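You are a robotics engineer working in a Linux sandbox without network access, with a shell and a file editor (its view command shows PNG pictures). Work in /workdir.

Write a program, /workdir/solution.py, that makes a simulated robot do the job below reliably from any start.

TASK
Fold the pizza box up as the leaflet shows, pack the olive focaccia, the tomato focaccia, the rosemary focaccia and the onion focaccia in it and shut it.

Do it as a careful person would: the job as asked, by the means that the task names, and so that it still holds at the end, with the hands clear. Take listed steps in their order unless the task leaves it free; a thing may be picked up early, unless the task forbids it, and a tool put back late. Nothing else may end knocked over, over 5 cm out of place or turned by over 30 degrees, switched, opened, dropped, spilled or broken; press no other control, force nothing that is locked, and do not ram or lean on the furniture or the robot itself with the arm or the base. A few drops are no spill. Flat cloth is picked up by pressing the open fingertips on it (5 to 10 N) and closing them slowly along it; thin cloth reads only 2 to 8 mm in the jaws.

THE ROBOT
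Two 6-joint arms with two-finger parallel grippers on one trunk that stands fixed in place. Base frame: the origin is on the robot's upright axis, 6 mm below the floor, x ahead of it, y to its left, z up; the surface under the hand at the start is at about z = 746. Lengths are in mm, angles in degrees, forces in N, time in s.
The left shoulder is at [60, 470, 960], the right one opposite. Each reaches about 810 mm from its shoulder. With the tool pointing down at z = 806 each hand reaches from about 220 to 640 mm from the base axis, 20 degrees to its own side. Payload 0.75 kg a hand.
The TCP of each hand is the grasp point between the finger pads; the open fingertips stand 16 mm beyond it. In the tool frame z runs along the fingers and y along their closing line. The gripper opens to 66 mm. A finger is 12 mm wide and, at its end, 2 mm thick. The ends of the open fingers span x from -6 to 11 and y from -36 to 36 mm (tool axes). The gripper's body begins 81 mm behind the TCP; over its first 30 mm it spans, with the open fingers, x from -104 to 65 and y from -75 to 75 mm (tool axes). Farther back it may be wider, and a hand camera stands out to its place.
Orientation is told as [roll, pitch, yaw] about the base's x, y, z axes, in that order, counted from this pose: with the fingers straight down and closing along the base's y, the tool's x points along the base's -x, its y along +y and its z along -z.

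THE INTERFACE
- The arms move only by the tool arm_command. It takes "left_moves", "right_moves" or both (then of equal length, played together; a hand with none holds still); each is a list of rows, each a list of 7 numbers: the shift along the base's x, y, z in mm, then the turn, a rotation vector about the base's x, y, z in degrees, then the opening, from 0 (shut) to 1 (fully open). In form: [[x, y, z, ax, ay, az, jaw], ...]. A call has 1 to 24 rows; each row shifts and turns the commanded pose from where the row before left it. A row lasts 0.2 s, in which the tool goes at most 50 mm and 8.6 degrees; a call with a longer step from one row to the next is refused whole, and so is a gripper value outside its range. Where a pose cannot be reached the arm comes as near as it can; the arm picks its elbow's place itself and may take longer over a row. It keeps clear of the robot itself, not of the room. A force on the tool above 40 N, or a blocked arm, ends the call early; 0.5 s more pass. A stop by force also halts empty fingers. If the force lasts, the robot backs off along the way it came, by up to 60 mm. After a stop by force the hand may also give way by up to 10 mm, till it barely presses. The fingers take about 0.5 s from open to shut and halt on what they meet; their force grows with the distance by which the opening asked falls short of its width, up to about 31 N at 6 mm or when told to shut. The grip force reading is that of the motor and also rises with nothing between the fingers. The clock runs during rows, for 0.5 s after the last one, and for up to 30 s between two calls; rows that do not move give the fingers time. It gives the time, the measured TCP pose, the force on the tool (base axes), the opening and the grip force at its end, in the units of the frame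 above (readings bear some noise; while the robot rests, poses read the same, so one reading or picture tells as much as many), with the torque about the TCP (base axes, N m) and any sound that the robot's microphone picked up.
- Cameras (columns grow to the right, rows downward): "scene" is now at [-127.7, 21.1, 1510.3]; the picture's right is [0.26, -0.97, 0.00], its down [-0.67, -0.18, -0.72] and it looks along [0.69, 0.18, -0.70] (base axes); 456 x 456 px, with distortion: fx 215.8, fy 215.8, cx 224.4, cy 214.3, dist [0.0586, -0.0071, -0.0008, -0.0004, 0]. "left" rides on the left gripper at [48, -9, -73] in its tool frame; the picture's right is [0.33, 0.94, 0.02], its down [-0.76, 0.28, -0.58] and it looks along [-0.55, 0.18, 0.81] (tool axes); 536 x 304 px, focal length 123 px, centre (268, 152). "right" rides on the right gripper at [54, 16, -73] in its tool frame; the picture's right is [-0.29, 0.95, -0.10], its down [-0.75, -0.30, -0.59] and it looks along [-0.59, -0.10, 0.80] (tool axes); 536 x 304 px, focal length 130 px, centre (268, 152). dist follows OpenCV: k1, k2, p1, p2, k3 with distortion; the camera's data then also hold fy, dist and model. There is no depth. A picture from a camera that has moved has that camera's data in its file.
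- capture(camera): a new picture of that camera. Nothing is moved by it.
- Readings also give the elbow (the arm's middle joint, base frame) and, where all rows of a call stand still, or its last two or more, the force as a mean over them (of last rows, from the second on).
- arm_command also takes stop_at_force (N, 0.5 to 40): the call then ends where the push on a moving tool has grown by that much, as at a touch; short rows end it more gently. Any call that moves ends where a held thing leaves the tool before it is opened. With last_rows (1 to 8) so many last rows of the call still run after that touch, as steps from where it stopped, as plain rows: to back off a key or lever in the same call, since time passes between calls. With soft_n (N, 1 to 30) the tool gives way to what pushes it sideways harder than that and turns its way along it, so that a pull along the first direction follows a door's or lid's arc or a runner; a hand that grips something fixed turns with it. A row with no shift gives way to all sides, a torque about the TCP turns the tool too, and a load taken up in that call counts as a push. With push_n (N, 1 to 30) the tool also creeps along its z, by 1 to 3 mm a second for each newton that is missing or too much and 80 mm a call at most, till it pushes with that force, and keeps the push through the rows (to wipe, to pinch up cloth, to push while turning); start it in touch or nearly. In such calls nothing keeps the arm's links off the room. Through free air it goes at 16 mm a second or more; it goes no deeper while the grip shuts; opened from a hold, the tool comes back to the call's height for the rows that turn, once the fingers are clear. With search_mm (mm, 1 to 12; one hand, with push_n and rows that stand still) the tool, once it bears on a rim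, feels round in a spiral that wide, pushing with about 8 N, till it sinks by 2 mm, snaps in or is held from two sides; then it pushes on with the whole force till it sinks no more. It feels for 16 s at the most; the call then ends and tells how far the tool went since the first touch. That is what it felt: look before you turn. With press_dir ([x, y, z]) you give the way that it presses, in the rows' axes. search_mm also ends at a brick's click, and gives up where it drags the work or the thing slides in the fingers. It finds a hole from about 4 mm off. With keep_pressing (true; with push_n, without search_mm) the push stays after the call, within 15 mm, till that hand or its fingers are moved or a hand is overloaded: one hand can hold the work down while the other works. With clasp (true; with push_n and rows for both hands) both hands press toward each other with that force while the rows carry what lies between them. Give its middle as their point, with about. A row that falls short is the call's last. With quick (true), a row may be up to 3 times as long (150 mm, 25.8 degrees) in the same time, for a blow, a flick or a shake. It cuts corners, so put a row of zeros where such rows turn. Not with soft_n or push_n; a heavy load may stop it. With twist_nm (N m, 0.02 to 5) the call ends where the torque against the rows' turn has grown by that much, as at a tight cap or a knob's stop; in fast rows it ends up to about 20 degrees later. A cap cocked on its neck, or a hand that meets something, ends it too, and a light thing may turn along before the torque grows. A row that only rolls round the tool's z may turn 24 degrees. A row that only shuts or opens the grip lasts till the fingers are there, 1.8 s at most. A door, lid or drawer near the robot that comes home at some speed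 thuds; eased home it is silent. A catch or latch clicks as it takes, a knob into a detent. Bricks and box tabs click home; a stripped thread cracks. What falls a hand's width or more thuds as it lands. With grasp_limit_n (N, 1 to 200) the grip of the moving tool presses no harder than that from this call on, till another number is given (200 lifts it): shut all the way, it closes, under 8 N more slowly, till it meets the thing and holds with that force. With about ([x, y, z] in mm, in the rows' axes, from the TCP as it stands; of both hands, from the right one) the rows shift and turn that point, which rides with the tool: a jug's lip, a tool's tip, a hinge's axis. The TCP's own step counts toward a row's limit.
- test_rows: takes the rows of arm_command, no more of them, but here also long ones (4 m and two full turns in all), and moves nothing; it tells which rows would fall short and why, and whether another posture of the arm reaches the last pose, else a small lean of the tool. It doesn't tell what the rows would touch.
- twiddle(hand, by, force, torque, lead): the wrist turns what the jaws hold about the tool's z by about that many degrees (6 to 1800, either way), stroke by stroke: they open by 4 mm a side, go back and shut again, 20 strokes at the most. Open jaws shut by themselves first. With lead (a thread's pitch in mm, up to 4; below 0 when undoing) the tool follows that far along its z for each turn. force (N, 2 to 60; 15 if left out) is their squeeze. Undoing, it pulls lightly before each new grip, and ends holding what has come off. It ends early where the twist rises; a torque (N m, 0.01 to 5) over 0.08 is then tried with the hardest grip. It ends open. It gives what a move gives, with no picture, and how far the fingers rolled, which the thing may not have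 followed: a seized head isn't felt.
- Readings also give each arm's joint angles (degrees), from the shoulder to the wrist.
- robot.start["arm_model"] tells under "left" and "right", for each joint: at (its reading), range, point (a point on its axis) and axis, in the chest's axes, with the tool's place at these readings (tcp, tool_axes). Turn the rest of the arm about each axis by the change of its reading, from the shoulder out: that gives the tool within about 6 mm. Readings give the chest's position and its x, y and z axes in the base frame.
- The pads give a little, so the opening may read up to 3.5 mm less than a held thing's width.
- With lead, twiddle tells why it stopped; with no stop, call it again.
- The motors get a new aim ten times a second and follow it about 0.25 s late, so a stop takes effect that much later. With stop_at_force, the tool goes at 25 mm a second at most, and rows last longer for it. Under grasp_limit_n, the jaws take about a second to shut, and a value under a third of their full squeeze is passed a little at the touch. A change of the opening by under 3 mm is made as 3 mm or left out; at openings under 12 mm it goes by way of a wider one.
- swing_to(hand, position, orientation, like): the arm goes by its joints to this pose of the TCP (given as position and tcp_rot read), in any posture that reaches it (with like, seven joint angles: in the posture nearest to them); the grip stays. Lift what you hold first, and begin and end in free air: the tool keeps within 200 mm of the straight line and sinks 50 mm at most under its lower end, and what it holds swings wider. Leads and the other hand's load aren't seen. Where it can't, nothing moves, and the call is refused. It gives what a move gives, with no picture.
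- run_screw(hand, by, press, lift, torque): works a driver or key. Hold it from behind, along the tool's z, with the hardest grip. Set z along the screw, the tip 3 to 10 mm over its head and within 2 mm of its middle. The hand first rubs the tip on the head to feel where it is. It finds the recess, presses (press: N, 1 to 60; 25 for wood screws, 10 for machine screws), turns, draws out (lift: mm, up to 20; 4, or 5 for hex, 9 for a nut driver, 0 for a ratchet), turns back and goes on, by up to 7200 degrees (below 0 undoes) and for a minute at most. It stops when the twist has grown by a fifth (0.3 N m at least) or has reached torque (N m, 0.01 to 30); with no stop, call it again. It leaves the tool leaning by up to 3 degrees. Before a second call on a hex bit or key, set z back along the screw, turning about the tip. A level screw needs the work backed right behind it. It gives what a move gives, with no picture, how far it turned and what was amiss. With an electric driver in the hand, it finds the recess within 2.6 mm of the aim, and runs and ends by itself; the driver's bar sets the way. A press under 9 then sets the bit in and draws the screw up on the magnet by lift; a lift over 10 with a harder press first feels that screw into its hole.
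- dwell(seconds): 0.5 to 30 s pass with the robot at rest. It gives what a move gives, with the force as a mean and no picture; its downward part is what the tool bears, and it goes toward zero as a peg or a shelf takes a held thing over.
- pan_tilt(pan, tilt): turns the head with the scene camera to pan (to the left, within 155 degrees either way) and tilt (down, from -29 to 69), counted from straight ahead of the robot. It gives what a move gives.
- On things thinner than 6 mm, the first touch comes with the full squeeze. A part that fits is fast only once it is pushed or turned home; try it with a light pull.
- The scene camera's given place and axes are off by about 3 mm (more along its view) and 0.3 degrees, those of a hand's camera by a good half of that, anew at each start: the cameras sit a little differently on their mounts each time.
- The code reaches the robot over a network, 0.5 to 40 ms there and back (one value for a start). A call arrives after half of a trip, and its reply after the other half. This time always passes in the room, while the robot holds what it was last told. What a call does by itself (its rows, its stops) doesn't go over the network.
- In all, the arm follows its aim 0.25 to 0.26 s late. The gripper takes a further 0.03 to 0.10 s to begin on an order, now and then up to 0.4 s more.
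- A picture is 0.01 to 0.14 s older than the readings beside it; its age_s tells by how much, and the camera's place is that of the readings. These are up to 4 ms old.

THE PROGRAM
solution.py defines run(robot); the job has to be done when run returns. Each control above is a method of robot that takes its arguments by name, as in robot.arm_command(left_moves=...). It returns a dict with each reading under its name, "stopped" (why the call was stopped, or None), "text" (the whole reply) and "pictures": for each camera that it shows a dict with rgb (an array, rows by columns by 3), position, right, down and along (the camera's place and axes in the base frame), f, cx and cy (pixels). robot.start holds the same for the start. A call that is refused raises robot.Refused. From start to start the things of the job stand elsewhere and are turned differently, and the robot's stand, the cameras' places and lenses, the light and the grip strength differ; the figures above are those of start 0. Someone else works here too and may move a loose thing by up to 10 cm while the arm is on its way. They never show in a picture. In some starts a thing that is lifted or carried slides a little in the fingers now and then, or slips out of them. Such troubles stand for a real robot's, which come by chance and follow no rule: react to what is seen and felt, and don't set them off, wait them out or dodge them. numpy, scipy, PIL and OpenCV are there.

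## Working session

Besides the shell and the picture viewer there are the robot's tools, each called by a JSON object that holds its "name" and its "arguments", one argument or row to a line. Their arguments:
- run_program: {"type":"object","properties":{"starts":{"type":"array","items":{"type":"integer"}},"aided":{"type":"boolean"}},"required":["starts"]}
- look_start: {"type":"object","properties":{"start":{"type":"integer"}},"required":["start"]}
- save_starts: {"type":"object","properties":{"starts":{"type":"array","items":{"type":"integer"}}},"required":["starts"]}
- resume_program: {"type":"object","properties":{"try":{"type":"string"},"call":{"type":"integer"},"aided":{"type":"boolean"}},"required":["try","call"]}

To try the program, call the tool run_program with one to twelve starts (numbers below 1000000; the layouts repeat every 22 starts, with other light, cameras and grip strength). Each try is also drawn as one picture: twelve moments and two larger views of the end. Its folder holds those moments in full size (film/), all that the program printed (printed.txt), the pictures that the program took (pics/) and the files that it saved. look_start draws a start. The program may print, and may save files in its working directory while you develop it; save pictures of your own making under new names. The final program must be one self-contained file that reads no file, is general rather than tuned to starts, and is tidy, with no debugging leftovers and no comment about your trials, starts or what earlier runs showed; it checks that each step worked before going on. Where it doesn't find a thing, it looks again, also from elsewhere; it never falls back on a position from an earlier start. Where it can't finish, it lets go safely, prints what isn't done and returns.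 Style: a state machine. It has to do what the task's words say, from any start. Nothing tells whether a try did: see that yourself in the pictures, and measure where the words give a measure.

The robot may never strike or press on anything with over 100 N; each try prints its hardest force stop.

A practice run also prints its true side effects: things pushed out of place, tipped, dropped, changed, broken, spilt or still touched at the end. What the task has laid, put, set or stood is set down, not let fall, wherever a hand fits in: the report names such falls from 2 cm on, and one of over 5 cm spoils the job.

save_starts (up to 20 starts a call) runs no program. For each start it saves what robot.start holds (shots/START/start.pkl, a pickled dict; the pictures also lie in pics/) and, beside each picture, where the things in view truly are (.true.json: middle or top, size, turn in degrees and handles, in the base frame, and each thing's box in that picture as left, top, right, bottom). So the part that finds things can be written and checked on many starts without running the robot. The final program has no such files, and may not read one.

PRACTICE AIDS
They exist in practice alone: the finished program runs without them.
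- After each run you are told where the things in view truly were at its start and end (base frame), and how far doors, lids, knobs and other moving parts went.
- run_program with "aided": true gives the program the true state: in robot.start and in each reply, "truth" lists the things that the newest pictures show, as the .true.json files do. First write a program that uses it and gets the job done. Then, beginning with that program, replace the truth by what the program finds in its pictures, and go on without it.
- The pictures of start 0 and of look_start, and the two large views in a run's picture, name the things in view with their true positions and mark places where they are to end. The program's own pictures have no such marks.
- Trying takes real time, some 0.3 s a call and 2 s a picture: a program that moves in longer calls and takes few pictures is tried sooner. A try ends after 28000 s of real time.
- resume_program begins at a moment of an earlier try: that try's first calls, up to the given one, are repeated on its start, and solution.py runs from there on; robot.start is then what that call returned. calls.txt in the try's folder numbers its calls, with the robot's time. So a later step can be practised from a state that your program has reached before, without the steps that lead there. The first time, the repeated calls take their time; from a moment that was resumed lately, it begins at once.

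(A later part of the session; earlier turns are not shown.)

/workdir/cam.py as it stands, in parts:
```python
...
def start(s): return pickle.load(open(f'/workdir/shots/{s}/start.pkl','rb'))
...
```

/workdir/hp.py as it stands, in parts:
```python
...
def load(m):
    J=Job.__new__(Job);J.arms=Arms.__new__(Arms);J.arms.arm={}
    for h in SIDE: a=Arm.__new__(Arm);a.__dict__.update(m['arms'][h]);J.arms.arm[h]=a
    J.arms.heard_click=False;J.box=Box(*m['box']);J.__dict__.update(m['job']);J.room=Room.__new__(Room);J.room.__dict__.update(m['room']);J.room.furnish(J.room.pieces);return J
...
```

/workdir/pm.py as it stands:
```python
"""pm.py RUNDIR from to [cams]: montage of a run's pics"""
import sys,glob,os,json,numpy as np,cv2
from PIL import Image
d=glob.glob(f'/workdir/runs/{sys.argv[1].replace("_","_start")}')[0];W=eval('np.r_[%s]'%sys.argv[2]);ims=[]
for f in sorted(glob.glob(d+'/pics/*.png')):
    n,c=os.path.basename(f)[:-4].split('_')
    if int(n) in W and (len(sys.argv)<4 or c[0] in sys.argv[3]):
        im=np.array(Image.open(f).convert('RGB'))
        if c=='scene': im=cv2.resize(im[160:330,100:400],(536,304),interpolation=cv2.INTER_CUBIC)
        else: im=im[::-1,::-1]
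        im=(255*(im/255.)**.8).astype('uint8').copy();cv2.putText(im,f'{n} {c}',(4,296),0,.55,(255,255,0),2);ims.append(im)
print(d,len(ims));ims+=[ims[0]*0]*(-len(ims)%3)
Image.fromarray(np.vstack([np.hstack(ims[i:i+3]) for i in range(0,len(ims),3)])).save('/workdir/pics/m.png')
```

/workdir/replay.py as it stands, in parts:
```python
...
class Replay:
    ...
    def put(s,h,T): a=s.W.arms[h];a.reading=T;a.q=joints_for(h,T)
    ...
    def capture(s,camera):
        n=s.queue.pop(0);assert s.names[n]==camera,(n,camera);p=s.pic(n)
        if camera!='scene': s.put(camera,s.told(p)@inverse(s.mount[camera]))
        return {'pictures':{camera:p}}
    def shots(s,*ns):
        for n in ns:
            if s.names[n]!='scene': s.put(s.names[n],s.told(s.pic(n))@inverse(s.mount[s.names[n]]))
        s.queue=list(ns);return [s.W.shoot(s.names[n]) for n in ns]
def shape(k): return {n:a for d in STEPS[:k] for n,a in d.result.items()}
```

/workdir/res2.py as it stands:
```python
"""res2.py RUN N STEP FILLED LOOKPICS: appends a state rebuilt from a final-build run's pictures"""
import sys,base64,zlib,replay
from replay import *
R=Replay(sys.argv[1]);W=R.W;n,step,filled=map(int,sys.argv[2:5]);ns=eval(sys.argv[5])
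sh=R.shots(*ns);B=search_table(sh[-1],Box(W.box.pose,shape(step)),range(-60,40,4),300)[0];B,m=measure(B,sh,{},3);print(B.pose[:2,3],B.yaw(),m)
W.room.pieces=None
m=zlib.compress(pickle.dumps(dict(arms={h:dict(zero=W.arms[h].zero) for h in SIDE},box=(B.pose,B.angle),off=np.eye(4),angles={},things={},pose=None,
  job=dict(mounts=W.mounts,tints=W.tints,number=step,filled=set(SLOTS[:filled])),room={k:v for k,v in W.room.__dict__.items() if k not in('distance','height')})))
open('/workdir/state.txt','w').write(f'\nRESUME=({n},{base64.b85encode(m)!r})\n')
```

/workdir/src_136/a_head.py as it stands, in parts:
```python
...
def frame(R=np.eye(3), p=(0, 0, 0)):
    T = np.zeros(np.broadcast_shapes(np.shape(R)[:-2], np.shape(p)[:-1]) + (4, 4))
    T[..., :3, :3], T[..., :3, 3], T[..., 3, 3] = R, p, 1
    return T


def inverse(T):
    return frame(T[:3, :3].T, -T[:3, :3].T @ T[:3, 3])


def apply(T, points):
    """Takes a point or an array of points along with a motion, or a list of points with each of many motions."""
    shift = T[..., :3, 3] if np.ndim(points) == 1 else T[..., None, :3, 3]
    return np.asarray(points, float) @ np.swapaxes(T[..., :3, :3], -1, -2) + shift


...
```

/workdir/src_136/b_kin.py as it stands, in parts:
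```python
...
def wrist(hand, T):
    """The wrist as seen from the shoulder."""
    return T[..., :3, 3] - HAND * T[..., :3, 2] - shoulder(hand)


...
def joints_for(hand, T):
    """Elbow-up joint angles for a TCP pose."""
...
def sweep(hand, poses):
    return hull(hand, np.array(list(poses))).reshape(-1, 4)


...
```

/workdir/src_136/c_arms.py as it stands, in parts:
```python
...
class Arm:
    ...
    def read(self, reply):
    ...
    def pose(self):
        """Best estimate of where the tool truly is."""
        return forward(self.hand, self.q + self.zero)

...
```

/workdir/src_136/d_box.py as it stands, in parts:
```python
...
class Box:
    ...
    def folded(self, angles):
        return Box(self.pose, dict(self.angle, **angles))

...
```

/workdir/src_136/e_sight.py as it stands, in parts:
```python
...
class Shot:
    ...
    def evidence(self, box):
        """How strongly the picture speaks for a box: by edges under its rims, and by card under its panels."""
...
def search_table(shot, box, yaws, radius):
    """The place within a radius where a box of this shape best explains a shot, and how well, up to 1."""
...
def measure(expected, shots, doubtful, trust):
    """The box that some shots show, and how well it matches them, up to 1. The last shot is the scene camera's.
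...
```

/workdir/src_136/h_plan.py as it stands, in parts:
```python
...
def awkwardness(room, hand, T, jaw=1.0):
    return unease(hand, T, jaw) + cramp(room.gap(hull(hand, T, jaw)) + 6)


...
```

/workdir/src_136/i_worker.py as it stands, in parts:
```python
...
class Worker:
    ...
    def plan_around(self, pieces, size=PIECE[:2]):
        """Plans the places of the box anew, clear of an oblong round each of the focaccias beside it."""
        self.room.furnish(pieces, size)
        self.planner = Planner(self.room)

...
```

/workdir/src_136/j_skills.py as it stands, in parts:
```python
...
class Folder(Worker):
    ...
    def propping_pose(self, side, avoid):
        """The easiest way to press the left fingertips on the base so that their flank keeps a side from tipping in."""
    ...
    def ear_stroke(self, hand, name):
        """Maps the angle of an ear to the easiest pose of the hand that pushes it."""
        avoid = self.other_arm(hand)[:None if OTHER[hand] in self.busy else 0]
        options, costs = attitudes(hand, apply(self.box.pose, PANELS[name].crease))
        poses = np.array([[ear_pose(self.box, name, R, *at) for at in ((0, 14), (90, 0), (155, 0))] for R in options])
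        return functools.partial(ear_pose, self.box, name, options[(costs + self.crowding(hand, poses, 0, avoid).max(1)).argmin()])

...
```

{"name": "resume_program", "arguments": {
  "try": "136_start176",
  "call": 321,
  "aided": true
}}

```text
start 176: the program crashed; ended at 671 s after 3 calls; force stops 1, the hardest at 43 N; side effects: focaccia box front is still touched; focaccia box left side is still touched; picture: runs/138_start176/film.png
truly, at the start (base frame, mm): pizza box middle [386.0, 265.0, 748.0], turned -14.0 degrees; olive focaccia middle [342.0, -114.0, 770.0], turned -11.0 degrees; pizza box inside top [387.0, 267.0, 749.0], turned -14.0 degrees; tomato focaccia middle [394.0, -64.0, 770.0], turned 48.0 degrees; rosemary focaccia middle [465.0, -84.0, 770.0], turned -84.0 degrees; onion focaccia middle [404.0, -181.0, 770.0], turned -129.0 degrees; serving board middle [404.0, -99.0, 753.0], turned 144.0 degrees; pizza box inner wall middle [348.0, 110.0, 748.0], turned to -0.0 degrees (shut 90.0, open 0.0); pizza box wall top middle [354.0, 136.0, 748.0], turned to -0.0 degrees (shut 90.0, open 0.0); pizza box front wall middle [361.0, 163.0, 748.0], turned to -0.0 degrees (shut 90.0, open 0.0); pizza box left front ear middle [239.0, 191.0, 748.0], turned to -0.0 degrees (shut 90.0, open 0.0); pizza box left side middle [264.0, 295.0, 748.0], turned to 0.0 degrees (shut 90.0, open 0.0); pizza box right front ear middle [483.0, 131.0, 748.0], turned to -0.0 degrees (shut 90.0, open 0.0); pizza box right side middle [508.0, 235.0, 748.0], turned to 0.0 degrees (shut 90.0, open 0.0); pizza box back wall middle [412.0, 368.0, 748.0], turned to -0.0 degrees (shut 90.0, open 0.0); pizza box left back ear middle [290.0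, 397.0, 748.0], turned to 0.0 degrees (shut 90.0, open 0.0)
truly, at the end (base frame, mm): pizza box middle [331.0, 191.0, 801.0], turned -27.0 degrees; olive focaccia middle [343.0, -113.0, 770.0], turned -12.0 degrees; pizza box inside top [331.0, 192.0, 803.0], turned -27.0 degrees; tomato focaccia middle [396.0, -64.0, 770.0], turned 47.0 degrees; rosemary focaccia middle [467.0, -85.0, 770.0], turned -84.0 degrees; pizza box front wall middle [287.0, 106.0, 757.0], turned to 7.1 degrees (shut 90.0, open 0.0); pizza box wall top middle [275.0, 83.0, 749.0], turned to 12.4 degrees (shut 90.0, open 0.0); pizza box left back ear middle [270.0, 316.0, 868.0], turned to -14.3 degrees (shut 90.0, open 0.0); pizza box left side middle [233.0, 230.0, 822.0], turned to 82.6 degrees (shut 90.0, open 0.0); pizza box inner wall middle [263.0, 59.0, 748.0], turned to 6.1 degrees (shut 90.0, open 0.0); pizza box right front ear middle [363.0, 76.0, 793.0], turned to 82.8 degrees (shut 90.0, open 0.0); pizza box left front ear middle [204.0, 140.0, 779.0], turned to 32.5 degrees (shut 90.0, open 0.0); pizza box back wall middle [375.0, 276.0, 847.0], turned to -1.7 degrees (shut 90.0, open 0.0); pizza box right side middle [423.0, 132.0, 822.0], turned to 72.8 degrees (shut 90.0, open 0.0); pizza box left lid wing middle [315.0, 413.0, 889.0], turned to 0.1 degrees (shut 90.0, open 0.0); pizza box lid middle [417.0, 357.0, 888.0], turned to -0.7 degrees (shut 90.0, open 0.0)
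truly, parts that move: pizza box inner wall turns from 90 (shut) to 0 (open) degrees: -0 at the start, -0 to 6.1 on the way, 6.1 at the end; pizza box wall top turns from 90 (shut) to 0 (open) degrees: -0 at the start, -0 to 12.4 on the way, 12.4 at the end; pizza box front wall turns from 90 (shut) to 0 (open) degrees: -0 at the start, -0.1 to 8.6 on the way, 7.1 at the end; pizza box left front ear turns from 90 (shut) to 0 (open) degrees: -0 at the start, -33 to 60.7 on the way, 32.5 at the end; pizza box left side turns from 90 (shut) to 0 (open) degrees: 0 at the start, 0 to 149.8 on the way, 82.6 at the end; pizza box right front ear turns from 90 (shut) to 0 (open) degrees: -0 at the start, -8.3 to 146.4 on the way, 82.8 at the end; pizza box right side turns from 90 (shut) to 0 (open) degrees: 0 at the start, 0 to 140.1 on the way, 72.8 at the end; pizza box back wall turns from 90 (shut) to 0 (open) degrees: -0 at the start, -1.7 to 0.1 on the way, -1.7 at the end
{'stopped': 'stopped in row 6 (right hand): the force on the tool passed its limit at 43 N (the readings are from after the stop); the commanded pose is now the measured one', 't': 671.4, 'left_position': [253.8, 274.9, 863.0], 'left_tcp_rot': [-3.2, -2.8, 60.3], 'left_force': [0.0, 0.3, 1.0], 'left_torque': [-0.06, 0.05, -0.04], 'left_grip_width': 2.2, 'left_grip_force': 15.7, 'left_joint angles': [47.8, -3.0, 0.0, 134.9, -5.0, 46.0, 111.3], 'left_elbow': [89.9, 436.9, 1263.0], 'right_position': [294.2, 101.8, 776.6], 'right_tcp_rot': [15.6, -19.4, 32.0], 'right_force': [-1.0, -1.7, 2.3], 'right_torque': [0.03, -0.01, 0.0], 'right_grip_width': 0.0, 'right_grip_force': 0.0, 'right_joint angles': [67.1, 51.2, 0.0, 67.3, 3.4, 36.9, 30.1], 'right_elbow': [166.1, -219.9, 1100.9], "left joints allow a turn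 about the tool's z of": [280.0, -60.0], 'chest position': [-0.1, 0.0, 960.0], 'chest axes': [[1.0, 0.0, 0.0], [0.0, 1.0, 0.0], [0.0, 0.0, 1.0]], 'head pan, tilt': [12.9, 55.9], 'stops so far': '1, the hardest at 43 N', 'stopped in row 6 (right hand)': 'the force on the tool passed its limit at 43 N (the readings are from after the stop); the commanded pose is now the measured one'}
Traceback (most recent call last):
  File "solution.py", line 5, in run
    print([(t['name'],t['centre'],t.get('now'),t.get('tilt')) for t in o.get('truth',[]) if 'box' in t['name']])
                      ~^^^^^^^^^^
KeyError: 'centre'
```

```bash
cd /workdir; cp final_136.py solution.py; sed -n 1,160p src/e_sight.py; ls runs/136_start176/pics | grep png | head -72 | tr '\n' ' '
```

```text
# ---------------------------------------------------------------- seeing

CELL = 4.0
FAIR_MATCH, GOOD_MATCH, SURE_MATCH = 0.22, 0.33, 0.43
GRID = np.stack(np.meshgrid(np.arange(60, 860, CELL), np.arange(-620, 780, CELL), [0.0], indexing="ij"), -1)[:, :, 0]
SPHERE = unit(list(itertools.product((-1, 0, 1), repeat=3)))
WORKTOP = GRID[42:128:3, 80:268:3].reshape(-1, 3)


def cell_of(points):
    """Index into GRID of the cells under the points."""
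    ij = np.rint((np.asarray(points)[..., :2] - GRID[0, 0, :2]) / CELL).astype(int)
    return tuple(np.moveaxis(np.clip(ij, 0, np.array(GRID.shape[:2]) - 1), -1, 0))


def nudged(v):
    """The small motion given by a shift and a rotation vector."""
    return frame(turn(v[3:6]), v[:3])


class Shot:
    """A picture and its camera. The warmth of a pixel is 0 on the table and 1 or more on card.

    The tints are those that the table had in this camera's pictures so far."""

    def __init__(self, camera, picture, arm, robot, table, tints):
        self.camera, self.robot, self.rgb = camera, robot, picture["rgb"].astype(np.float32)
        self.told = self.pose = frame(np.array([picture[k] for k in ("right", "down", "along")]).T, picture["position"])
        self.focal = np.array([picture["f"], picture.get("fy", picture["f"])])
        self.centre = np.array([picture["cx"], picture["cy"]])
        self.dist = picture.get("dist", np.zeros(5))
        if arm:
            self.q, self.mount = arm.q, inverse(arm.reading) @ self.told
            self.pose = arm.pose @ self.mount
        self.red, green, blue = cv2.split(cv2.GaussianBlur(self.rgb, (0, 0), 0.6) + 4)
        redness, blueness = np.log(self.red / green) + np.clip(self.red - 235, 0, 20) / 160, np.log(blue / green)
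        uv = self.project(WORKTOP + table * EZ)
        uv = uv[self.inside(uv)] if self.inside(uv).sum() > 60 else self.centre * (1 + np.mgrid[-1:1:30j, -1:1:30j].reshape(2, -1).T)
        self.lit = np.float32(np.maximum(self.red, green) > 0.34 * np.percentile(self.sample(green, uv), 80))
        reds, blues, lit = (self.sample(cv2.blur(image, (5, 5)), uv) for image in (redness, blueness, self.lit))
        cloth = np.argsort(reds - lit)[int(0.04 * lit.sum()):int(0.2 * lit.sum()) + 1]
        self.exposure = np.sqrt(np.median(self.sample(green, uv[cloth])))
        tints.append(np.median([reds[cloth], blues[cloth]], 1))
        tint = tints[-1] if np.abs(tints[-1] - np.median(tints, 0)).max() < 0.05 else np.median(tints, 0)
        redness, blueness = redness - tint[0], blueness - tint[1]
        self.warmth = (redness - 0.7 * np.maximum(blueness, 0)) / 0.22
        self.pale = np.clip(cv2.blur(blueness, (3, 3)) / 0.06 - 0.8, 0, 1)

    def project(self, points, pose=None):
        local = apply(inverse(self.pose if pose is None else pose), points)
        x, y = np.moveaxis(np.clip(local[..., :2] / np.maximum(local[..., 2:], 1.0), -30, 30), -1, 0)
        k1, k2, p1, p2, k3 = self.dist
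        r2 = np.minimum(x * x + y * y, 3.5)
        radial = 1 + r2 * (k1 + r2 * (k2 + r2 * k3))
        return self.centre + self.focal * np.stack([x * radial + 2 * p1 * x * y + p2 * (r2 + 2 * x * x),
                                                    y * radial + 2 * p2 * x * y + p1 * (r2 + 2 * y * y)], -1)

    def inside(self, uv, margin=2):
        return ((uv >= margin) & (uv < np.array(self.rgb.shape[1::-1]) - 1 - margin)).all(-1)

    def sample(self, image, uv):
        return map_coordinates(image, [uv[..., 1], uv[..., 0]], order=1)

    def hidden(self):
        """The pixels that the robot covers."""
        mask, balls = np.zeros(self.red.shape, np.float32), self.robot
        if self.camera == "scene":
            body = [(x, s * y, BODY_TOP) for x, s in ((BODY_FRONT, 1), (60, -1)) for y in range(-450, 451, 50)]
            cv2.fillPoly(mask, [np.int32(self.project(body))], 1.0)
        for *centre, radius in balls[(balls[:, :3] - self.pose[:3, 3]) @ self.pose[:3, 2] > balls[:, 3] + 3]:
            cv2.fillConvexPoly(mask, cv2.convexHull(np.int32(self.project(centre + radius * SPHERE))), 1.0)
        return mask

    def cardness(self):
        """1 on card, -1 on the table and 0 on dark or grey things."""
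        return np.clip(2.5 * self.warmth - 1.25, self.hidden - 1, 1) * self.lit * (1 - self.pale)

    def from_above(self, image, height):
        """The image laid out on the level plane at a height, cell by cell of GRID."""
        return self.sample(image, self.project(GRID + height * EZ))

    def cover(self, box):
        """The pixels that the box covers."""
        mask = np.zeros(self.red.shape, np.float32)
        for name, T in box.places().items():
            for face in (-CARD / 2, CARD / 2):
                cv2.fillPoly(mask, [np.int32(16 * self.project(apply(T, PANELS[name].outline + face * EZ)))], 1.0, shift=4)
        return mask

    def rims(self, box):
        """The points of the box's rims that are in sight: their panels, flat places, pixels and outward normals."""
        T, eye = np.array(list(box.places().values())), self.pose[:3, 3]
        uv, ahead, beyond, above = (self.project(carry(T, RIM_PANEL, RIM + step))
                                    for step in (0, np.cross(EZ, RIM_OUT), RIM_OUT, EZ))
        normal = unit((ahead - uv)[:, ::-1] * [1, -1])
        normal *= np.sign(((beyond - uv) * normal).sum(1, keepdims=True))
        flat = RIM + CARD / 2 * np.sign(((above - uv) * normal).sum(1, keepdims=True)) * EZ
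        points = carry(T, RIM_PANEL, flat)
        uv = self.project(points)
        seen = self.inside(uv) & ((points - eye) @ self.pose[:3, 2] > 25) & (self.sample(self.hidden, uv) < 0.5)
        for number, back in enumerate(map(inverse, T)):
            a, b = apply(back, eye), apply(back, points)
            crossing = a + (b - a) * a[2] / (a[2] - b[:, 2:] + 1e-9)
            seen &= ~((np.sign(a[2]) * b[:, 2] < -2) & (panel_at(crossing) == number))
        return RIM_PANEL[seen], flat[seen], uv[seen], normal[seen]

    def outer_rims(self, box):
        rims, cover = self.rims(box), self.cover(box)
        outer = sum(self.sample(cover, rims[2] + d * rims[3]) for d in (2.2, 3.5)) < 0.3
        return [part[outer] for part in rims]

    def contrasts(self, box):
        """Along the outline of a box, 1 where card lies within and the table without, and 0 where both look alike."""
        _, _, uv, normal = self.outer_rims(box)
        return (self.sample(self.cardness, uv - 1.8 * normal) - self.sample(self.cardness, uv + 1.8 * normal)) / 2

    def evidence(self, box):
        """How strongly the picture speaks for a box: by edges under its rims, and by card under its panels."""
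        panel, flat, uv, normal = self.rims(box)
        across = np.log(self.sample(self.red, uv[:, None] + np.arange(-3, 4)[:, None] * normal[:, None]) + 8)
        slope = np.abs(across[:, 2:] - across[:, :-2])
        edge = (slope[:, 1:4].mean(1) + slope[:, 2] - slope[:, 0] - slope[:, 4]) / (slope.max(1) + 0.08)
        edge = edge * (self.sample(self.cardness, uv - 1.5 * normal) >= 0) - 0.15
        off_crease = ((flat - CREASES[panel]) * OUTS[panel]).sum(1) > 1
        pixel_size = apart(box.pose, self.pose) / self.focal[0]
        return edge[off_crease].sum() + 0.025 * pixel_size * (self.cover(box) * self.cardness).sum()

    def outline(self, box, window):
        """Finds the edges between card and table within a window of pixels round the box's expected outline."""
        panel, flat, uv, normal = self.outer_rims(box)
        steps = np.arange(-window - 2.5, window + 2.6, 0.25)
        red, warmth, lit, pale = (self.sample(image, uv[:, None] + steps[:, None] * normal[:, None])
                                  for image in (self.red, self.warmth, self.lit, self.pale))
        table = (warmth < 0.55) * (pale < 0.9) * lit
        change = np.clip(warmth[:, :-20] - warmth[:, 20:] - 0.3, 0, 0.3) * (lit[:, :-20] * table[:, 20:] > 0.9)
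        strength = change * (np.abs(red[:, 8:-12] - red[:, 12:-8]) + 12 * (warmth[:, 8:-12] - warmth[:, 12:-8]))
        found = strength.max(1, initial=0) > 1.5
        target = uv + steps[10:-10][strength.argmax(1)][:, None] * normal
        return panel[found], flat[found], target[found], normal[found]


def adjust(model, spread, shots, windows):
    """Fits the parameters of a model, which gives a box and camera poses, to the edges in the shots.

    The parameters start at 0 and are expected within their spread. Also returns the edge points matched in each shot."""
    x = np.zeros(len(spread))
    for window in windows:
        box, poses = model(x)
        for shot, pose in zip(shots, poses):
            shot.pose = pose
        edges = [shot.outline(box, window / (2 if shot.camera == "scene" else 1)) for shot in shots]

        def misses(x):
            box, poses = model(x)
            T = np.array(list(box.places().values()))
            return [((shot.project(carry(T, panel, flat), pose) - target) * normal).sum(1)
                    for shot, pose, (panel, flat, target, normal) in zip(shots, poses, edges)]

000_left.png 000_right.png 000_scene.png 005_scene.png 009_left.png 013_left.png 016_left.png 020_left.png 022_left.png 026_left.png 030_left.png 033_left.png 036_left.png 043_right.png 046_right.png 048_right.png 051_right.png 054_right.png 056_right.png 059_right.png 061_right.png 064_right.png 068_right.png 072_left.png 073_right.png 074_scene.png 078_right.png 079_scene.png 123_left.png 127_left.png 128_right.png 129_scene.png 134_left.png 135_scene.png 147_left.png 148_right.png 149_scene.png 151_right.png 152_scene.png 183_left.png 184_right.png 185_scene.png 188_left.png 193_left.png 194_right.png 195_scene.png 197_right.png 198_scene.png 239_left.png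 244_left.png 245_right.png 246_scene.png 249_left.png 250_scene.png 259_left.png 260_right.png 261_scene.png 263_left.png 264_scene.png 285_left.png 289_left.png 290_right.png 291_scene.png 294_left.png 295_scene.png 306_left.png 307_right.png 308_scene.png 310_left.png 311_scene.png 336_left.png 340_left.png 
```

```bash
cd /workdir; cmp solution.py final_136.py && echo same; sed -n 160,240p src/e_sight.py; python3 pm.py 136_176 "259:265,285:296" | tail -1
```

```text
same

        miss = np.concatenate(misses(x))
        slope = np.array([np.concatenate(misses(x + 0.01 * d)) - miss for d in np.diag(spread)]).T / 0.01
        step = np.zeros(len(x))
        for scale in np.geomspace(window, window / 6, 6):
            weight = 0.8 / (1 + ((miss + slope @ step) / scale) ** 2) ** 2 / max(1, window / 4)
            step = -np.linalg.solve(slope.T @ (weight[:, None] * slope) + np.eye(len(x)), slope.T @ (weight * miss) + x / spread)
        x = x + step * spread
    for shot, pose in zip(shots, model(x)[1]):
        shot.pose = pose
    return x, misses(x)


def search_table(shot, box, yaws, radius):
    """The place within a radius where a box of this shape best explains a shot, and how well, up to 1."""
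    level = box.pose[2, 3]
    cardness, half, found = shot.from_above(shot.cardness, level), 100, []
    padded, near = np.pad(cardness, half), np.linalg.norm((GRID - box.pose[:3, 3])[..., :2], axis=-1) < radius
    for yaw in yaws:
        i, j = cell_of(box.pose[:3, 3])
        shadow = shot.from_above(shot.cover(Box(frame(rz(yaw), GRID[i, j] + level * EZ), box.angle)), level)
        shadow = np.pad(shadow, half)[i:i + 2 * half + 1, j:j + 2 * half + 1]
        ring = cv2.dilate(shadow, np.ones((11, 11))) - shadow
        score = near * cv2.matchTemplate(padded, shadow / shadow.sum() - ring / ring.sum(), cv2.TM_CCORR) / 2
        found.append((score.max(), frame(rz(yaw), GRID.reshape(-1, 3)[score.argmax()] + level * EZ)))
    score, pose = max(found, key=lambda f: f[0])
    return Box(pose, box.angle), score


def fit_outline(box, shots, windows, loose):
    """Fits the place of a box and the angles of its loose panels to its outline in the shots."""
    eyes = [shot.pose for shot in shots]

    def model(x):
        moved = Box(box.pose @ frame(rz(x[2]), [*x[:2], 0]), box.angle)
        return (moved.folded({name: box.angle[name] + change for name, change in zip(loose, x[3:])}),
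                [eye @ nudged(error) for eye, error in zip(eyes, x[3 + len(loose):].reshape(-1, 6))])

    doubts = [np.repeat([2.5, 0.03] if shot.camera == "scene" else [1.2, 0.3], 3) for shot in shots]
    spread = np.concatenate([[12, 12, 5], [1.5 if name == "lid" else 3 for name in loose], *doubts])
    return model(adjust(model, spread, shots, windows)[0])[0]


def likeliest(box, shots, options, expected, trust):
    """The box folded by the one of several sets of angles that the shots and what is expected speak for."""
    def odds(angles):
        surprise = sum(min(trust, ((angle - expected.angle[name]) / 4) ** 2) for name, angle in angles.items())
        return sum(shot.evidence(box.folded(angles)) for shot in shots) - surprise

    return box.folded(max(options, key=odds))


def measure(expected, shots, doubtful, trust):
    """The box that some shots show, and how well it matches them, up to 1. The last shot is the scene camera's.

    Doubtful panels may be at any angle; for each, one is given that is likely if the expected one is wrong."""
    eyes, found = [shot.pose for shot in shots], []
    for box in (expected, search_table(shots[-1], expected, expected.yaw() + np.arange(-32, 33, 4), 130)[0]):
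        if found and np.abs(box.balls() - found[0][0].balls()).max() < 14:
            break
        for shot, eye in zip(shots, eyes):
            shot.pose = eye
        for windows in ((14, 8), (8, 4))[:1 + bool(doubtful)]:
            box = fit_outline(box, shots, windows, ())
            between = [{name: s * a + (1 - s) * box.angle[name] for name, a in doubtful.items()} for s in np.linspace(0, 1, 8)]
            box = likeliest(box, shots, between, expected, trust) if len(doubtful) > 1 else box
            for name in doubtful:
                box = likeliest(box, shots, [{name: a} for a in range(0, 115, 3)], expected, trust)
        box = fit_outline(box, shots, (8, 4, 2), box.springy())
        for name in box.springy():
            if "side" in name:
                least = 0 if name in doubtful else min(expected.angle[name], SIDE_REST)
                box = likeliest(box, shots, [{name: max(least, box.angle[name] + a)} for a in range(-14, 15, 2)], box, 5)
        found.append((box, np.concatenate([[0]] + [shot.contrasts(box) for shot in shots]).mean()))
    return max(found, key=lambda option: option[1])
/workdir/runs/136_start176 11
```

View /workdir/pics/m.png

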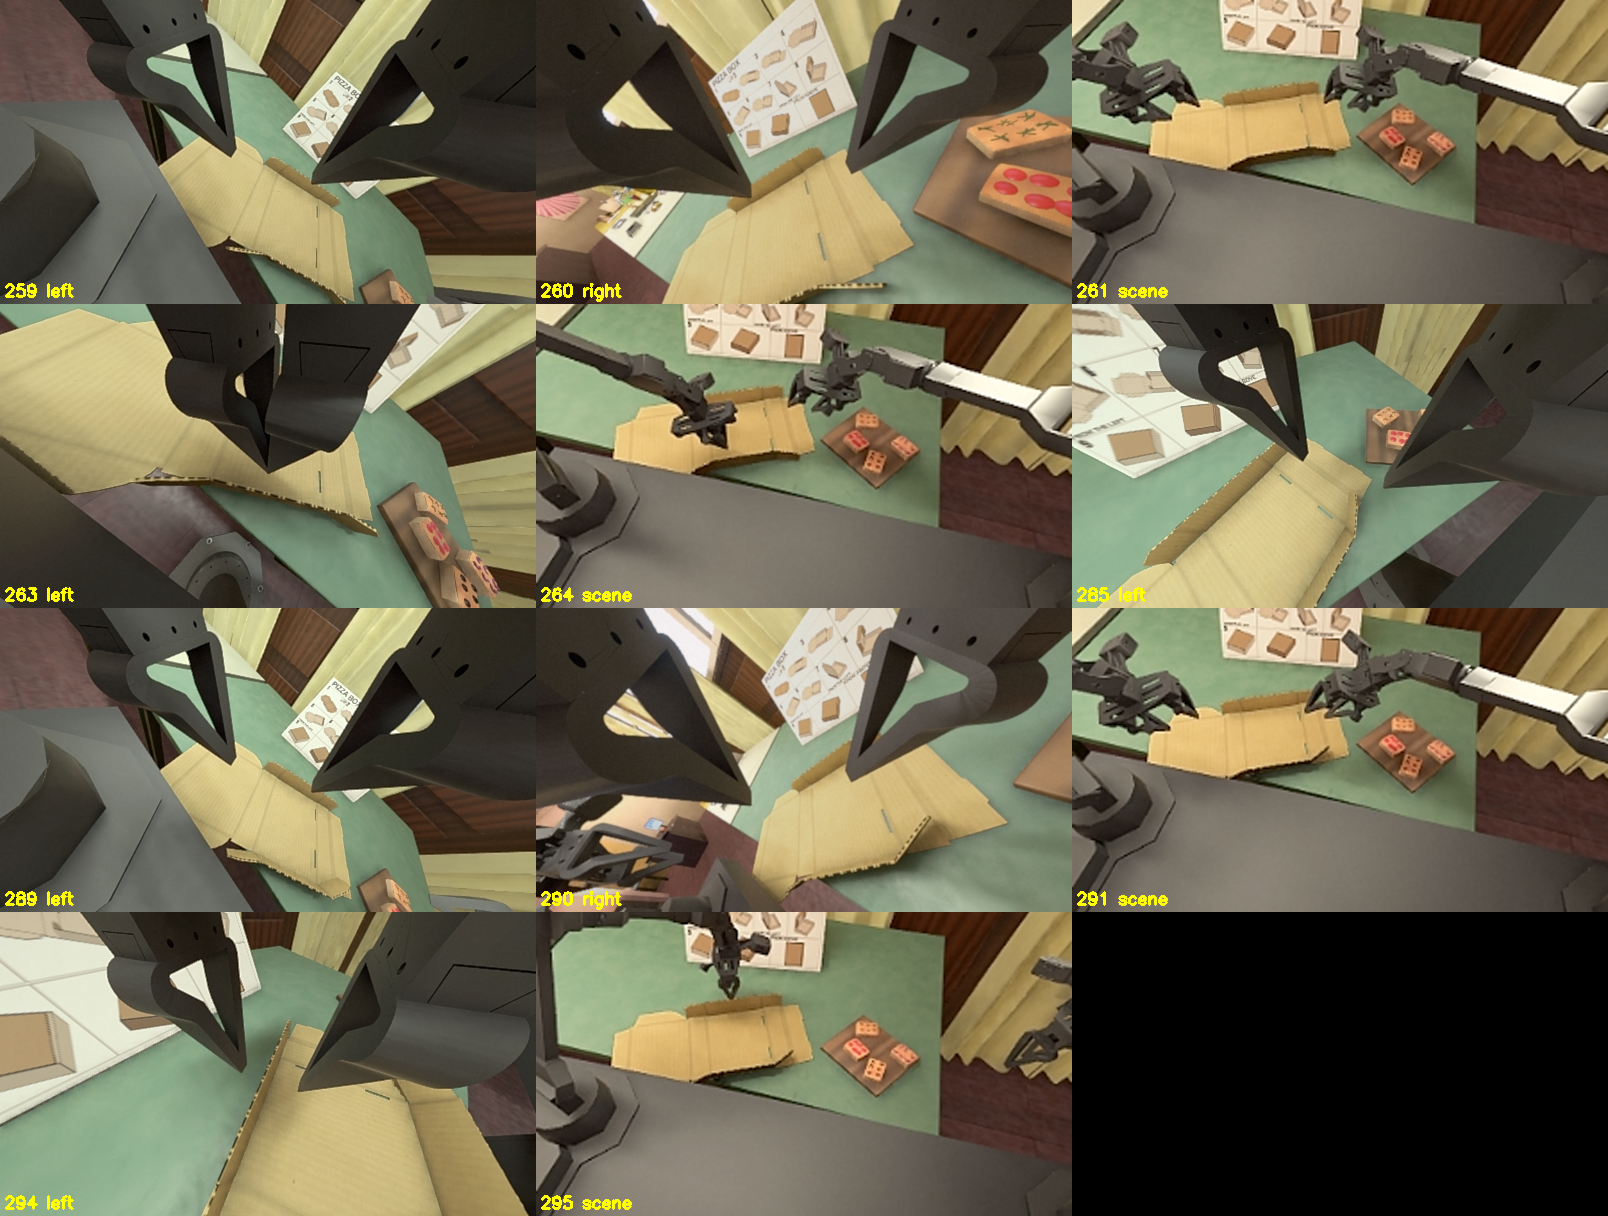

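```bash
cd /workdir; cat lv.py; cat le.py; cat > /tmp/a.py <<'E'
import sys; sys.path.insert(0,'/workdir')
from replay import *
np.set_printoptions(precision=0,suppress=True,linewidth=200)
R=Replay('136_176');W=R.W
sh=R.shots(259,260,261);B=search_table(sh[-1],Box(W.box.pose,shape(2)),range(-60,40,4),300)[0];B,m=measure(B,sh,{},3);print(B.pose[:3,3],B.yaw(),m,{k:round(v) for k,v in B.angle.items() if v})
B0=B
sh=R.shots(285,289,290,291);B,m=measure(B.folded({'near front ear':86}),sh,{'near front ear':0},12);print(B.pose[:3,3],B.yaw(),m,{k:round(v) for k,v in B.angle.items() if v})
A=np.arange(0,115,6);print('     ',A*1.)
for s in sh: print(s.camera,np.array([s.evidence(B.folded({'near front ear':a})) for a in A])-s.evidence(B))
pickle.dump((B0.pose,B0.angle),open('/tmp/b176.pkl','wb'))
E
python3 /tmp/a.py; sed -n '250,285p' runs/136_start176/calls.txt | tr '\n' ';'
```

```text
import glob,pickle,sys
exec(''.join(open(f).read() for f in sorted(glob.glob('/workdir/src/[a-h]_*.py'))))
from PIL import Image
np.set_printoptions(precision=1,suppress=True,linewidth=220)
def looks(*pats): return [l for p in pats for f in sorted(glob.glob(f'/workdir/looks/{p}*.pkl')) for l in pickle.load(open(f,'rb'))]
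@functools.cache
def tints_of(run):
    T=collections.defaultdict(list)
    for l in looks(run)[:12]:
        for o in l['shots']: Shot(o['camera'],o['pic'],None,o['robot'],o['level'],T[o['camera']])
    return T
def shots_of(l):
    out=[]
    for o in l['shots']:
        s=Shot(o['camera'],o['pic'],None,o['robot'],o['level'],list(tints_of(l['run'])[o['camera']]));s.pose=o['pose'];out.append(s)
    return out
def tile(s,boxes,text='',size=300,extra=None):
    B=boxes[0];uv=s.project(B.balls()[:,:3]);uv=uv[s.inside(uv)] if s.inside(uv).sum()>5 else np.array([[100,0],[400,300.]])
    c=(uv.min(0)+uv.max(0))/2;k=size/(np.ptp(uv,axis=0).max()*1.15+6);M=np.array([[k,0,size/2-k*c[0]],[0,k,size/2-k*c[1]]])
    im=cv2.warpAffine(np.uint8(255*(s.rgb/255)**.85),M,(size,size),flags=cv2.INTER_CUBIC)
    for B,col in zip(boxes[1:],[(0,255,255),(255,0,255),(0,0,255)]):
        for p in s.rims(B)[2]: cv2.circle(im,tuple(int(v) for v in np.rint(M@[*p,1])),1,col,-1)
    if s.camera!='scene': im=im[::-1,::-1].copy()
    cv2.putText(im,text,(3,12),0,.45,(255,255,0));return im
def sheet(ims,n=6):
    ims=ims+[ims[0]*0]*(-len(ims)%n);Image.fromarray(np.vstack([np.hstack(ims[i:i+n]) for i in range(0,len(ims),n)])).save('/workdir/pics/m.png')

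_CR=np.array([p.crease for p in PANELS.values()]);_OUT=np.array([p.out for p in PANELS.values()])
def PANEL_AT_CREASE(panel,flat): return ((flat-_CR[panel])*_OUT[panel]).sum(1)>1
from lv import *
import time,multiprocessing as mp
short=lambda k:''.join(w[0] for w in k.split()) if ' ' in k else k
def cases(pats,tag='look'):
    L=[l for l in looks(*pats)];out=[]
    for i,l in enumerate(L):
        if l['tag']!=tag: continue
        prev=[p for p in L[:i] if p['run']==l['run'] and p['tag']=='look']
        l['changed']=[k for k in STEPS[l['step']].result if prev and (l['expect'][1][k]!=prev[-1]['true'][1][k] or abs(l['expect'][1][k]-l['true'][1][k])>8)]
        if l['changed']: l['changed']=list(STEPS[l['step']].result)
        l['id']=f"{l['run']}#{l['n'][0]}s{l['step']}";out.append(l)
    return out
def perr(B,T):
    E=inverse(T)@B.pose;return np.array([*E[:2,3],atan2d(E[1,0],E[0,0])])
def report(C,R,lim=(3.5,1.5,7)):
    P=np.array([perr(r[0],l['true'][0]) for l,r in zip(C,R)]);print(len(C),'pose',np.percentile(np.abs(P),[50,90,100],axis=0).T.round(1).tolist(),'fit',np.percentile([r[1] for r in R],[0,5,50]).round(2).tolist())
    A=collections.defaultdict(list);bad=[]
    for l,r,p in zip(C,R,P):
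        t=''
        for k in PANELS:
            e=r[0].angle[k]-l['true'][1][k]
            if k in l['changed']: A[short(k)].append(e)
            if abs(e)>lim[2] and (k in l['changed'] or l['step']<14) and l['true'][1][k]>-5: t+=f" {short(k)}{'*'*(k in l['changed'])}={r[0].angle[k]:.0f}/{l['true'][1][k]:.0f}"
        if np.hypot(*p[:2])>lim[0] or abs(p[2])>lim[1]: t+=f' P{p.round().astype(int).tolist()}f{r[1]:.2f}'.replace(', ',',')
        if t: bad.append(l['id'][1:]+t)
    print(' '.join(f'{k}:{np.median(v):.0f}±{np.percentile(np.abs(v),80):.0f}' for k,v in A.items()));print(len(bad),'; '.join(bad[:28]))
def _one(i): return F(C[i])
def evaluate(f,pats,tag='look',**k):
    global C,F
    C,F=cases(pats,tag),f;t=time.time()
    with mp.Pool(2) as p: R=p.map(_one,range(len(C)),4)
    print(f'{(time.time()-t)*2/len(C):.1f}s',end=' ');report(C,R,**k);pickle.dump({l['id']:(r[0].pose,r[0].angle) for l,r in zip(C,R)},open('/tmp/last.pkl','wb'));return C,R
def show(ids):
    last=pickle.load(open('/tmp/last.pkl','rb'));ims=[]
    for i in ids.split():
        l=[l for t in('look','glance') for l in cases(['0'+i.split('#')[0]],t) if l['id'][1:].startswith(i+'s')][0];T=Box(*l['true'])
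        ims+=[tile(s,[T,Box(*last[l['id']])],l['id'],260) for s in (shots_of(l)*2)[:3]]
    sheet(ims)
[375. 239. 749.] 23.687896866336555 0.5851709548982098 {'far side': 78, 'near side': 82}
[373. 242. 749.] 23.438811515991365 0.5770395345985889 {'far side': 79, 'near side': 72, 'near front ear': 90}
      [  0.   6.  12.  18.  24.  30.  36.  42.  48.  54.  60.  66.  72.  78.  84.  90.  96. 102. 108. 114.]
left [-9. -8. -2.  1.  3.  6. 16.  8.  7.  4.  2.  3.  3.  2.  3.  0.  3.  2.  1. -1.]
left [-10.  -8.  -6.  -2.   1.   6.   3.   2.  -1.   0.   2.   0.   0.   1.   0.   0.   1.   1.  -3.   1.]
right [ 1.  2. -1. -1.  2. -1.  3.  1. -0. -1. -1. -3. -1. -2. -5.  0. -0. -0. -3. -1.]
scene [ 4.  2. -1. -8.  3.  4.  2.  3. -1. -5. -7. -7. -8. -6.  0.  0.  3.  1. -4. -4.]
250 521.9 s arm_command;251 527.5 s arm_command;252 527.5 s capture;253 527.5 s capture;254 527.6 s capture;255 538.1 s arm_command;256 543.7 s arm_command;257 543.7 s capture;258 543.7 s capture;259 546.4 s arm_command;260 547.2 s arm_command;261 548.5 s arm_command;262 552.8 s arm_command;263 553.6 s arm_command;264 555.9 s arm_command;265 557.9 s arm_command;266 563.2 s arm_command;267 568.6 s arm_command;268 569.6 s arm_command;269 569.6 s capture;270 569.6 s capture;271 569.6 s capture;272 575.0 s arm_command;273 575.0 s capture;274 575.1 s capture;275 577.2 s arm_command;276 578.0 s arm_command;277 579.5 s arm_command;278 580.2 s arm_command;279 582.2 s arm_command;280 583.3 s arm_command;281 584.2 s arm_command;282 589.9 s arm_command;283 590.8 s arm_command;284 591.6 s arm_command;285 592.3 s arm_command;
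```

```bash
cd /workdir; cat > cm.py <<'E'
"""cm.py RUN: picture number -> call number"""
import sys,os
d='/workdir/runs/'+sys.argv[1].replace('_','_start')
caps=[int(l.split()[0]) for l in open(d+'/calls.txt') if 'capture' in l];ps=sorted((int(f.split('_')[0]),f.split('_')[1][0]) for f in os.listdir(d+'/pics') if f.endswith('png') and f[:3]!='000')
a,b=map(int,sys.argv[2:4]);print(len(caps),len(ps),' '.join(f'{p}{c}:{n}' for (p,c),n in zip(ps,caps) if a<=p<=b))
E
python3 cm.py 136_176 240 320; python3 res2.py 136_176 225 2 0 "(259,260,261)"; cat src/f_room.py | sed -n 1,75p; ls looks | wc -l; ls looks | tr '\n' ' '
```

```text
136 136 244l:209 245r:210 246s:211 249l:214 250s:215 259l:224 260r:225 261s:226 263l:228 264s:229 285l:249 289l:252 290r:253 291s:254 294l:257 295s:258 306l:269 307r:270 308s:271 310l:273 311s:274
[375.1 238.6] 23.687896866336555 0.5851709548982098


# ---------------------------------------------------------------- the focaccias and the room

PIECE = np.array([57.0, 43.5, 21.0])
BOARD = 12.0
HUES = {"olive": (-0.04, 0.12, 0.25), "tomato": (-0.85, 0.14, 0.26), "rosemary": (0.13, 0.13, 0.1), "onion": (-0.2, 0, 0.19)}
CORNERS = np.array([(1, 1, 0), (-1, 1, 0), (-1, -1, 0), (1, -1, 0)])
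TOPPINGS = np.array(list(itertools.product((-17.5, 0, 17.5), (-10.5, 10.5), [0])))
SQUARE = np.linspace(CORNERS, np.roll(CORNERS, 1, 0), 9, axis=1)[:, 1:-1]
BRINKS = np.array([SQUARE * (PIECE / 2 - 3), SQUARE * (PIECE / 2 + 3)])
SIDE_BRINKS = np.array([SQUARE * [17, 4.5, 0], SQUARE * [32, 13.5, 0]])
GRAIN = 1.5
Piece = collections.namedtuple("Piece", "pose hue")


def patch(size, step):
    """Points that cover a level rectangle about the origin."""
    x, y = (np.linspace(-s / 2, s / 2, int(s / step) + 1) for s in size)
    return np.stack(np.meshgrid(x, y, [0.0], indexing="ij"), -1)[:, :, 0]


def disc(size):
    return cv2.getStructuringElement(cv2.MORPH_ELLIPSE, (size, size))


def at(image, poses, marks):
    """Values of an image that covers a square about the origin, at some marks taken along with each of many poses."""
    cells = apply(poses, marks.reshape(-1, 3))[..., :2] / GRAIN + (len(image) - 1) / 2
    return map_coordinates(image, np.moveaxis(cells, -1, 0), order=1).reshape(-1, *marks.shape[:-1])


def find_pieces(shot, centre, span):
    """Poses of the golden oblongs with six toppings that a shot shows in a level square about a centre, the plainest first."""
    points = patch((span, span), GRAIN)
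    uv = shot.project(points + centre + PIECE[2] / 2 * EZ)
    golden = cv2.GaussianBlur(shot.sample(np.sqrt(shot.rgb) @ [0.62, 0.38, -0.78], uv) / shot.exposure, (0, 0), 0.7)
    bare = cv2.morphologyEx(golden, cv2.MORPH_CLOSE, disc(9))
    dough = cv2.GaussianBlur(shot.sample(np.log(shot.rgb + 15) @ [0, 1, -0.4], uv), (0, 0), 0.7)
    spotty = cv2.blur(cv2.morphologyEx(dough, cv2.MORPH_BLACKHAT, disc(7)), (7, 7))
    in_view = np.float32(shot.inside(uv))

    def likeness(poses):
        rim, around = np.moveaxis(at(golden, poses, BRINKS).mean(-1), 1, 0)
        core = at(bare, poses, 1.2 * TOPPINGS).min(1, keepdims=True)
        outline = ((excess(core - around) + 0.004) * (excess(rim - around) + 0.004)).prod(1) ** 0.25
        toppings = np.sort(excess(at(spotty, poses, TOPPINGS)))[:, :2].prod(1)
        return (outline * toppings) ** 0.25 * at(in_view, poses, BRINKS[0]).min((1, 2))

    def fit(poses):
        edges = at(bare, poses, BRINKS[0]) - at(golden, poses, BRINKS[1])
        return edges.mean((1, 2)) * excess(at(spotty, poses, TOPPINGS)).mean(1) ** 0.7

    busy = cv2.blur(spotty, (19, 19))[::2, ::2]
    poses = frame(rz(np.arange(-90, 90, 7.5))[:, None], points[::2, ::2][busy >= min(0.012, busy.max())]).reshape(-1, 4, 4)
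    shifts = np.array([frame(rz(yaw), shift) for yaw in np.arange(-12, 13, 1.5) for shift in patch((8, 8), 1).reshape(-1, 3)])
    scores, found = likeness(poses), []
    while scores.max() > 0.035:
        near = poses[scores.argmax()] @ shifts
        fits = [fit(near @ np.diag([size, size, 1, 1])) for size in (0.84, 0.92, 1, 1.08)]
        found.append(near[np.max(fits, 0).argmax()])
        scores[np.linalg.norm(poses[:, :3, 3] - found[-1][:3, 3], axis=1) < 43] = 0
    return [frame(p=centre) @ pose for pose in found]


def find_upright(shot, centre, span):
    """The foot of a focaccia on edge in a level square, known by the pale side that it turns up, and how plain it is."""
    points = patch((span, span), GRAIN)
    uv = shot.project(points + centre + PIECE[:2].mean() * EZ)
    light = cv2.GaussianBlur(shot.sample(np.log(shot.rgb[..., 1] + 15), uv), (0, 0), 0.7)
    seen, in_view = light[::2, ::2], np.float32(shot.inside(uv))
    poses = frame(rz(np.arange(-90, 90, 5))[:, None], points[::2, ::2][seen >= np.percentile(seen, 75)]).reshape(-1, 4, 4)
    rim, around = np.moveaxis(at(light, poses, SIDE_BRINKS), 1, 0)
    steps = np.sort(rim.reshape(len(poses), -1))[:, 2:3] - around.mean(-1)
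    scores = np.sort(steps)[:, :3].mean(1) * at(in_view, poses, SIDE_BRINKS[1]).min((1, 2))
84
081_0.pkl 081_1.pkl 081_2.pkl 081_4.pkl 082_22.pkl 082_23.pkl 082_25.pkl 082_27.pkl 082_29.pkl 082_37.pkl 083_44.pkl 083_47.pkl 083_49.pkl 083_51.pkl 083_59.pkl 084_28.pkl 084_31.pkl 084_36.pkl 084_43.pkl 085_30.pkl 085_33.pkl 085_34.pkl 085_66.pkl 087_66.pkl 088_49.pkl 089_49.pkl 090_32.pkl 090_35.pkl 090_40.pkl 090_41.pkl 090_45.pkl 090_71.pkl 091_32.pkl 100_111.pkl 100_114.pkl 100_220.pkl 100_222.pkl 100_223.pkl 100_225.pkl 100_226.pkl 100_227.pkl 100_228.pkl 100_229.pkl 100_230.pkl 101_110.pkl 101_111.pkl 101_113.pkl 101_114.pkl 101_118.pkl 101_227.pkl 104_110.pkl 104_113.pkl 104_121.pkl 104_122.pkl 104_123.pkl 104_124.pkl 104_125.pkl 104_126.pkl 106_135.pkl 106_221.pkl 106_224.pkl 106_231.pkl 106_232.pkl 106_233.pkl 107_135.pkl 107_224.pkl 107_231.pkl 107_233.pkl 107_234.pkl 108_231.pkl 109_233.pkl 110_231.pkl 111_231.pkl 112_233.pkl 113_224.pkl 114_231.pkl 117_144.pkl 117_145.pkl 117_147.pkl 118_147.pkl 119_147.pkl 120_147.pkl 121_147.pkl 122_147.pkl 
```

```bash
cd /workdir; sed -n '226,250p' runs/136_start176/calls.txt | tr '\n' ';'; cat > /tmp/a.py <<'E'
import sys; sys.path.insert(0,'/workdir')
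import replay
from replay import *
exec(open('/workdir/src/j_skills.py').read())
np.set_printoptions(precision=0,suppress=True,linewidth=200)
R=Replay('136_176');W=R.W;W.__class__=Folder
W.box=B=Box(*pickle.load(open('/tmp/b176.pkl','rb')))
P=[frame(rz(y),[x,yy,770]) for x,yy,y in ((342,-114,-11),(394,-64,48),(465,-84,-84),(404,-181,-129))]
W.plan_around(P)
n='near front ear'
st=W.ear_stroke('right',n)
for a in ((0,14),(0,),(45,),(90,),(156,)):
    T=st(*a);print(a,apply(inverse(B.pose)@T,TIP),joints_for('right',T),round(np.linalg.norm(wrist('right',T))),awkwardness(W.room,'right',T,0).round())
print((inverse(B.pose)@T)[:3,:3]*100)
work=sweep('right',map(st,(0,60,155)));T=W.propping_pose('near side',work);print(apply(inverse(B.pose)@T,TIP),joints_for('left',T),(inverse(B.pose)@T)[:3,:3]*100)
R.put('left',T);W.busy.add('left');st=W.ear_stroke('right',n)
for a in ((0,14),(0,),(45,),(90,),(156,)):
    T=st(*a);print(a,apply(inverse(B.pose)@T,TIP),joints_for('right',T),round(np.linalg.norm(wrist('right',T))),awkwardness(W.room,'right',T,0).round())
print((inverse(B.pose)@T)[:3,:3]*100)
E
python3 /tmp/a.py; cat > probe.py <<'E'
def run(robot):
    print({k:v for k,v in robot.start.items() if any(w in k for w in('stopped','position','force','joint an','reach')) and 'chest' not in k})
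    for c in ('left','right','scene'):
        o=robot.capture(camera=c)
E
cp probe.py solution.py
```

```text
226 463.9 s capture;227 469.4 s arm_command;228 469.4 s capture;229 469.5 s capture;230 471.6 s arm_command;231 472.3 s arm_command;232 473.9 s arm_command;233 474.7 s arm_command;234 476.6 s arm_command;235 478.0 s arm_command;236 478.9 s arm_command;237 484.6 s arm_command;238 485.7 s arm_command;239 487.2 s arm_command;240 488.0 s arm_command;241 489.0 s arm_command;242 494.1 s arm_command;243 494.9 s arm_command;244 498.4 s dwell;245 501.9 s arm_command;246 506.1 s arm_command;247 511.1 s arm_command;248 516.9 s arm_command;249 516.9 s capture;250 521.9 s arm_command;(0, 14) [-127. -111.   16.] [ 66.  44.  85.   6.  16. -67.] 483 3.0
(0,) [-113. -111.   18.] [ 65.  45.  82.   7.  18. -70.] 494 0.0
(45,) [ -76. -114.   23.] [ 62.  49.  73.  10.  23. -74.] 520 0.0
(90,) [-53. -85.  27.] [ 63.  56.  58.   6.  31. -70.] 556 7.0
(156,) [-62. -42.  26.] [ 67.  62.  46.   2.  37. -63.] 578 18.0
[[ 32. -86.  41.]
 [-90. -14.  40.]
 [-29. -50. -82.]]
[-88.  32.   2.] [ 35.  18. 141.  75.  18. -24.] [[-98.  18. -12.]
 [ 21.  90. -39.]
 [  4. -41. -91.]]
(0, 14) [-123. -121.   17.] [  64.   43.   94.  100.    3. -133.] 455 18.0
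(0,) [-109. -121.   19.] [  63.   44.   91.   68.    4. -102.] 466 17.0
(45,) [ -78. -113.   23.] [ 62.  47.  82.  35.   8. -69.] 494 10.0
(90,) [-53. -85.  27.] [ 62.  53.  69.  17.  15. -50.] 531 1.0
(156,) [-55. -39.  26.] [ 66.  59.  57.   4.  20. -36.] 559 9.0
[[ -9. -87.  49.]
 [-79.  36.  49.]
 [-60. -35. -72.]]
```

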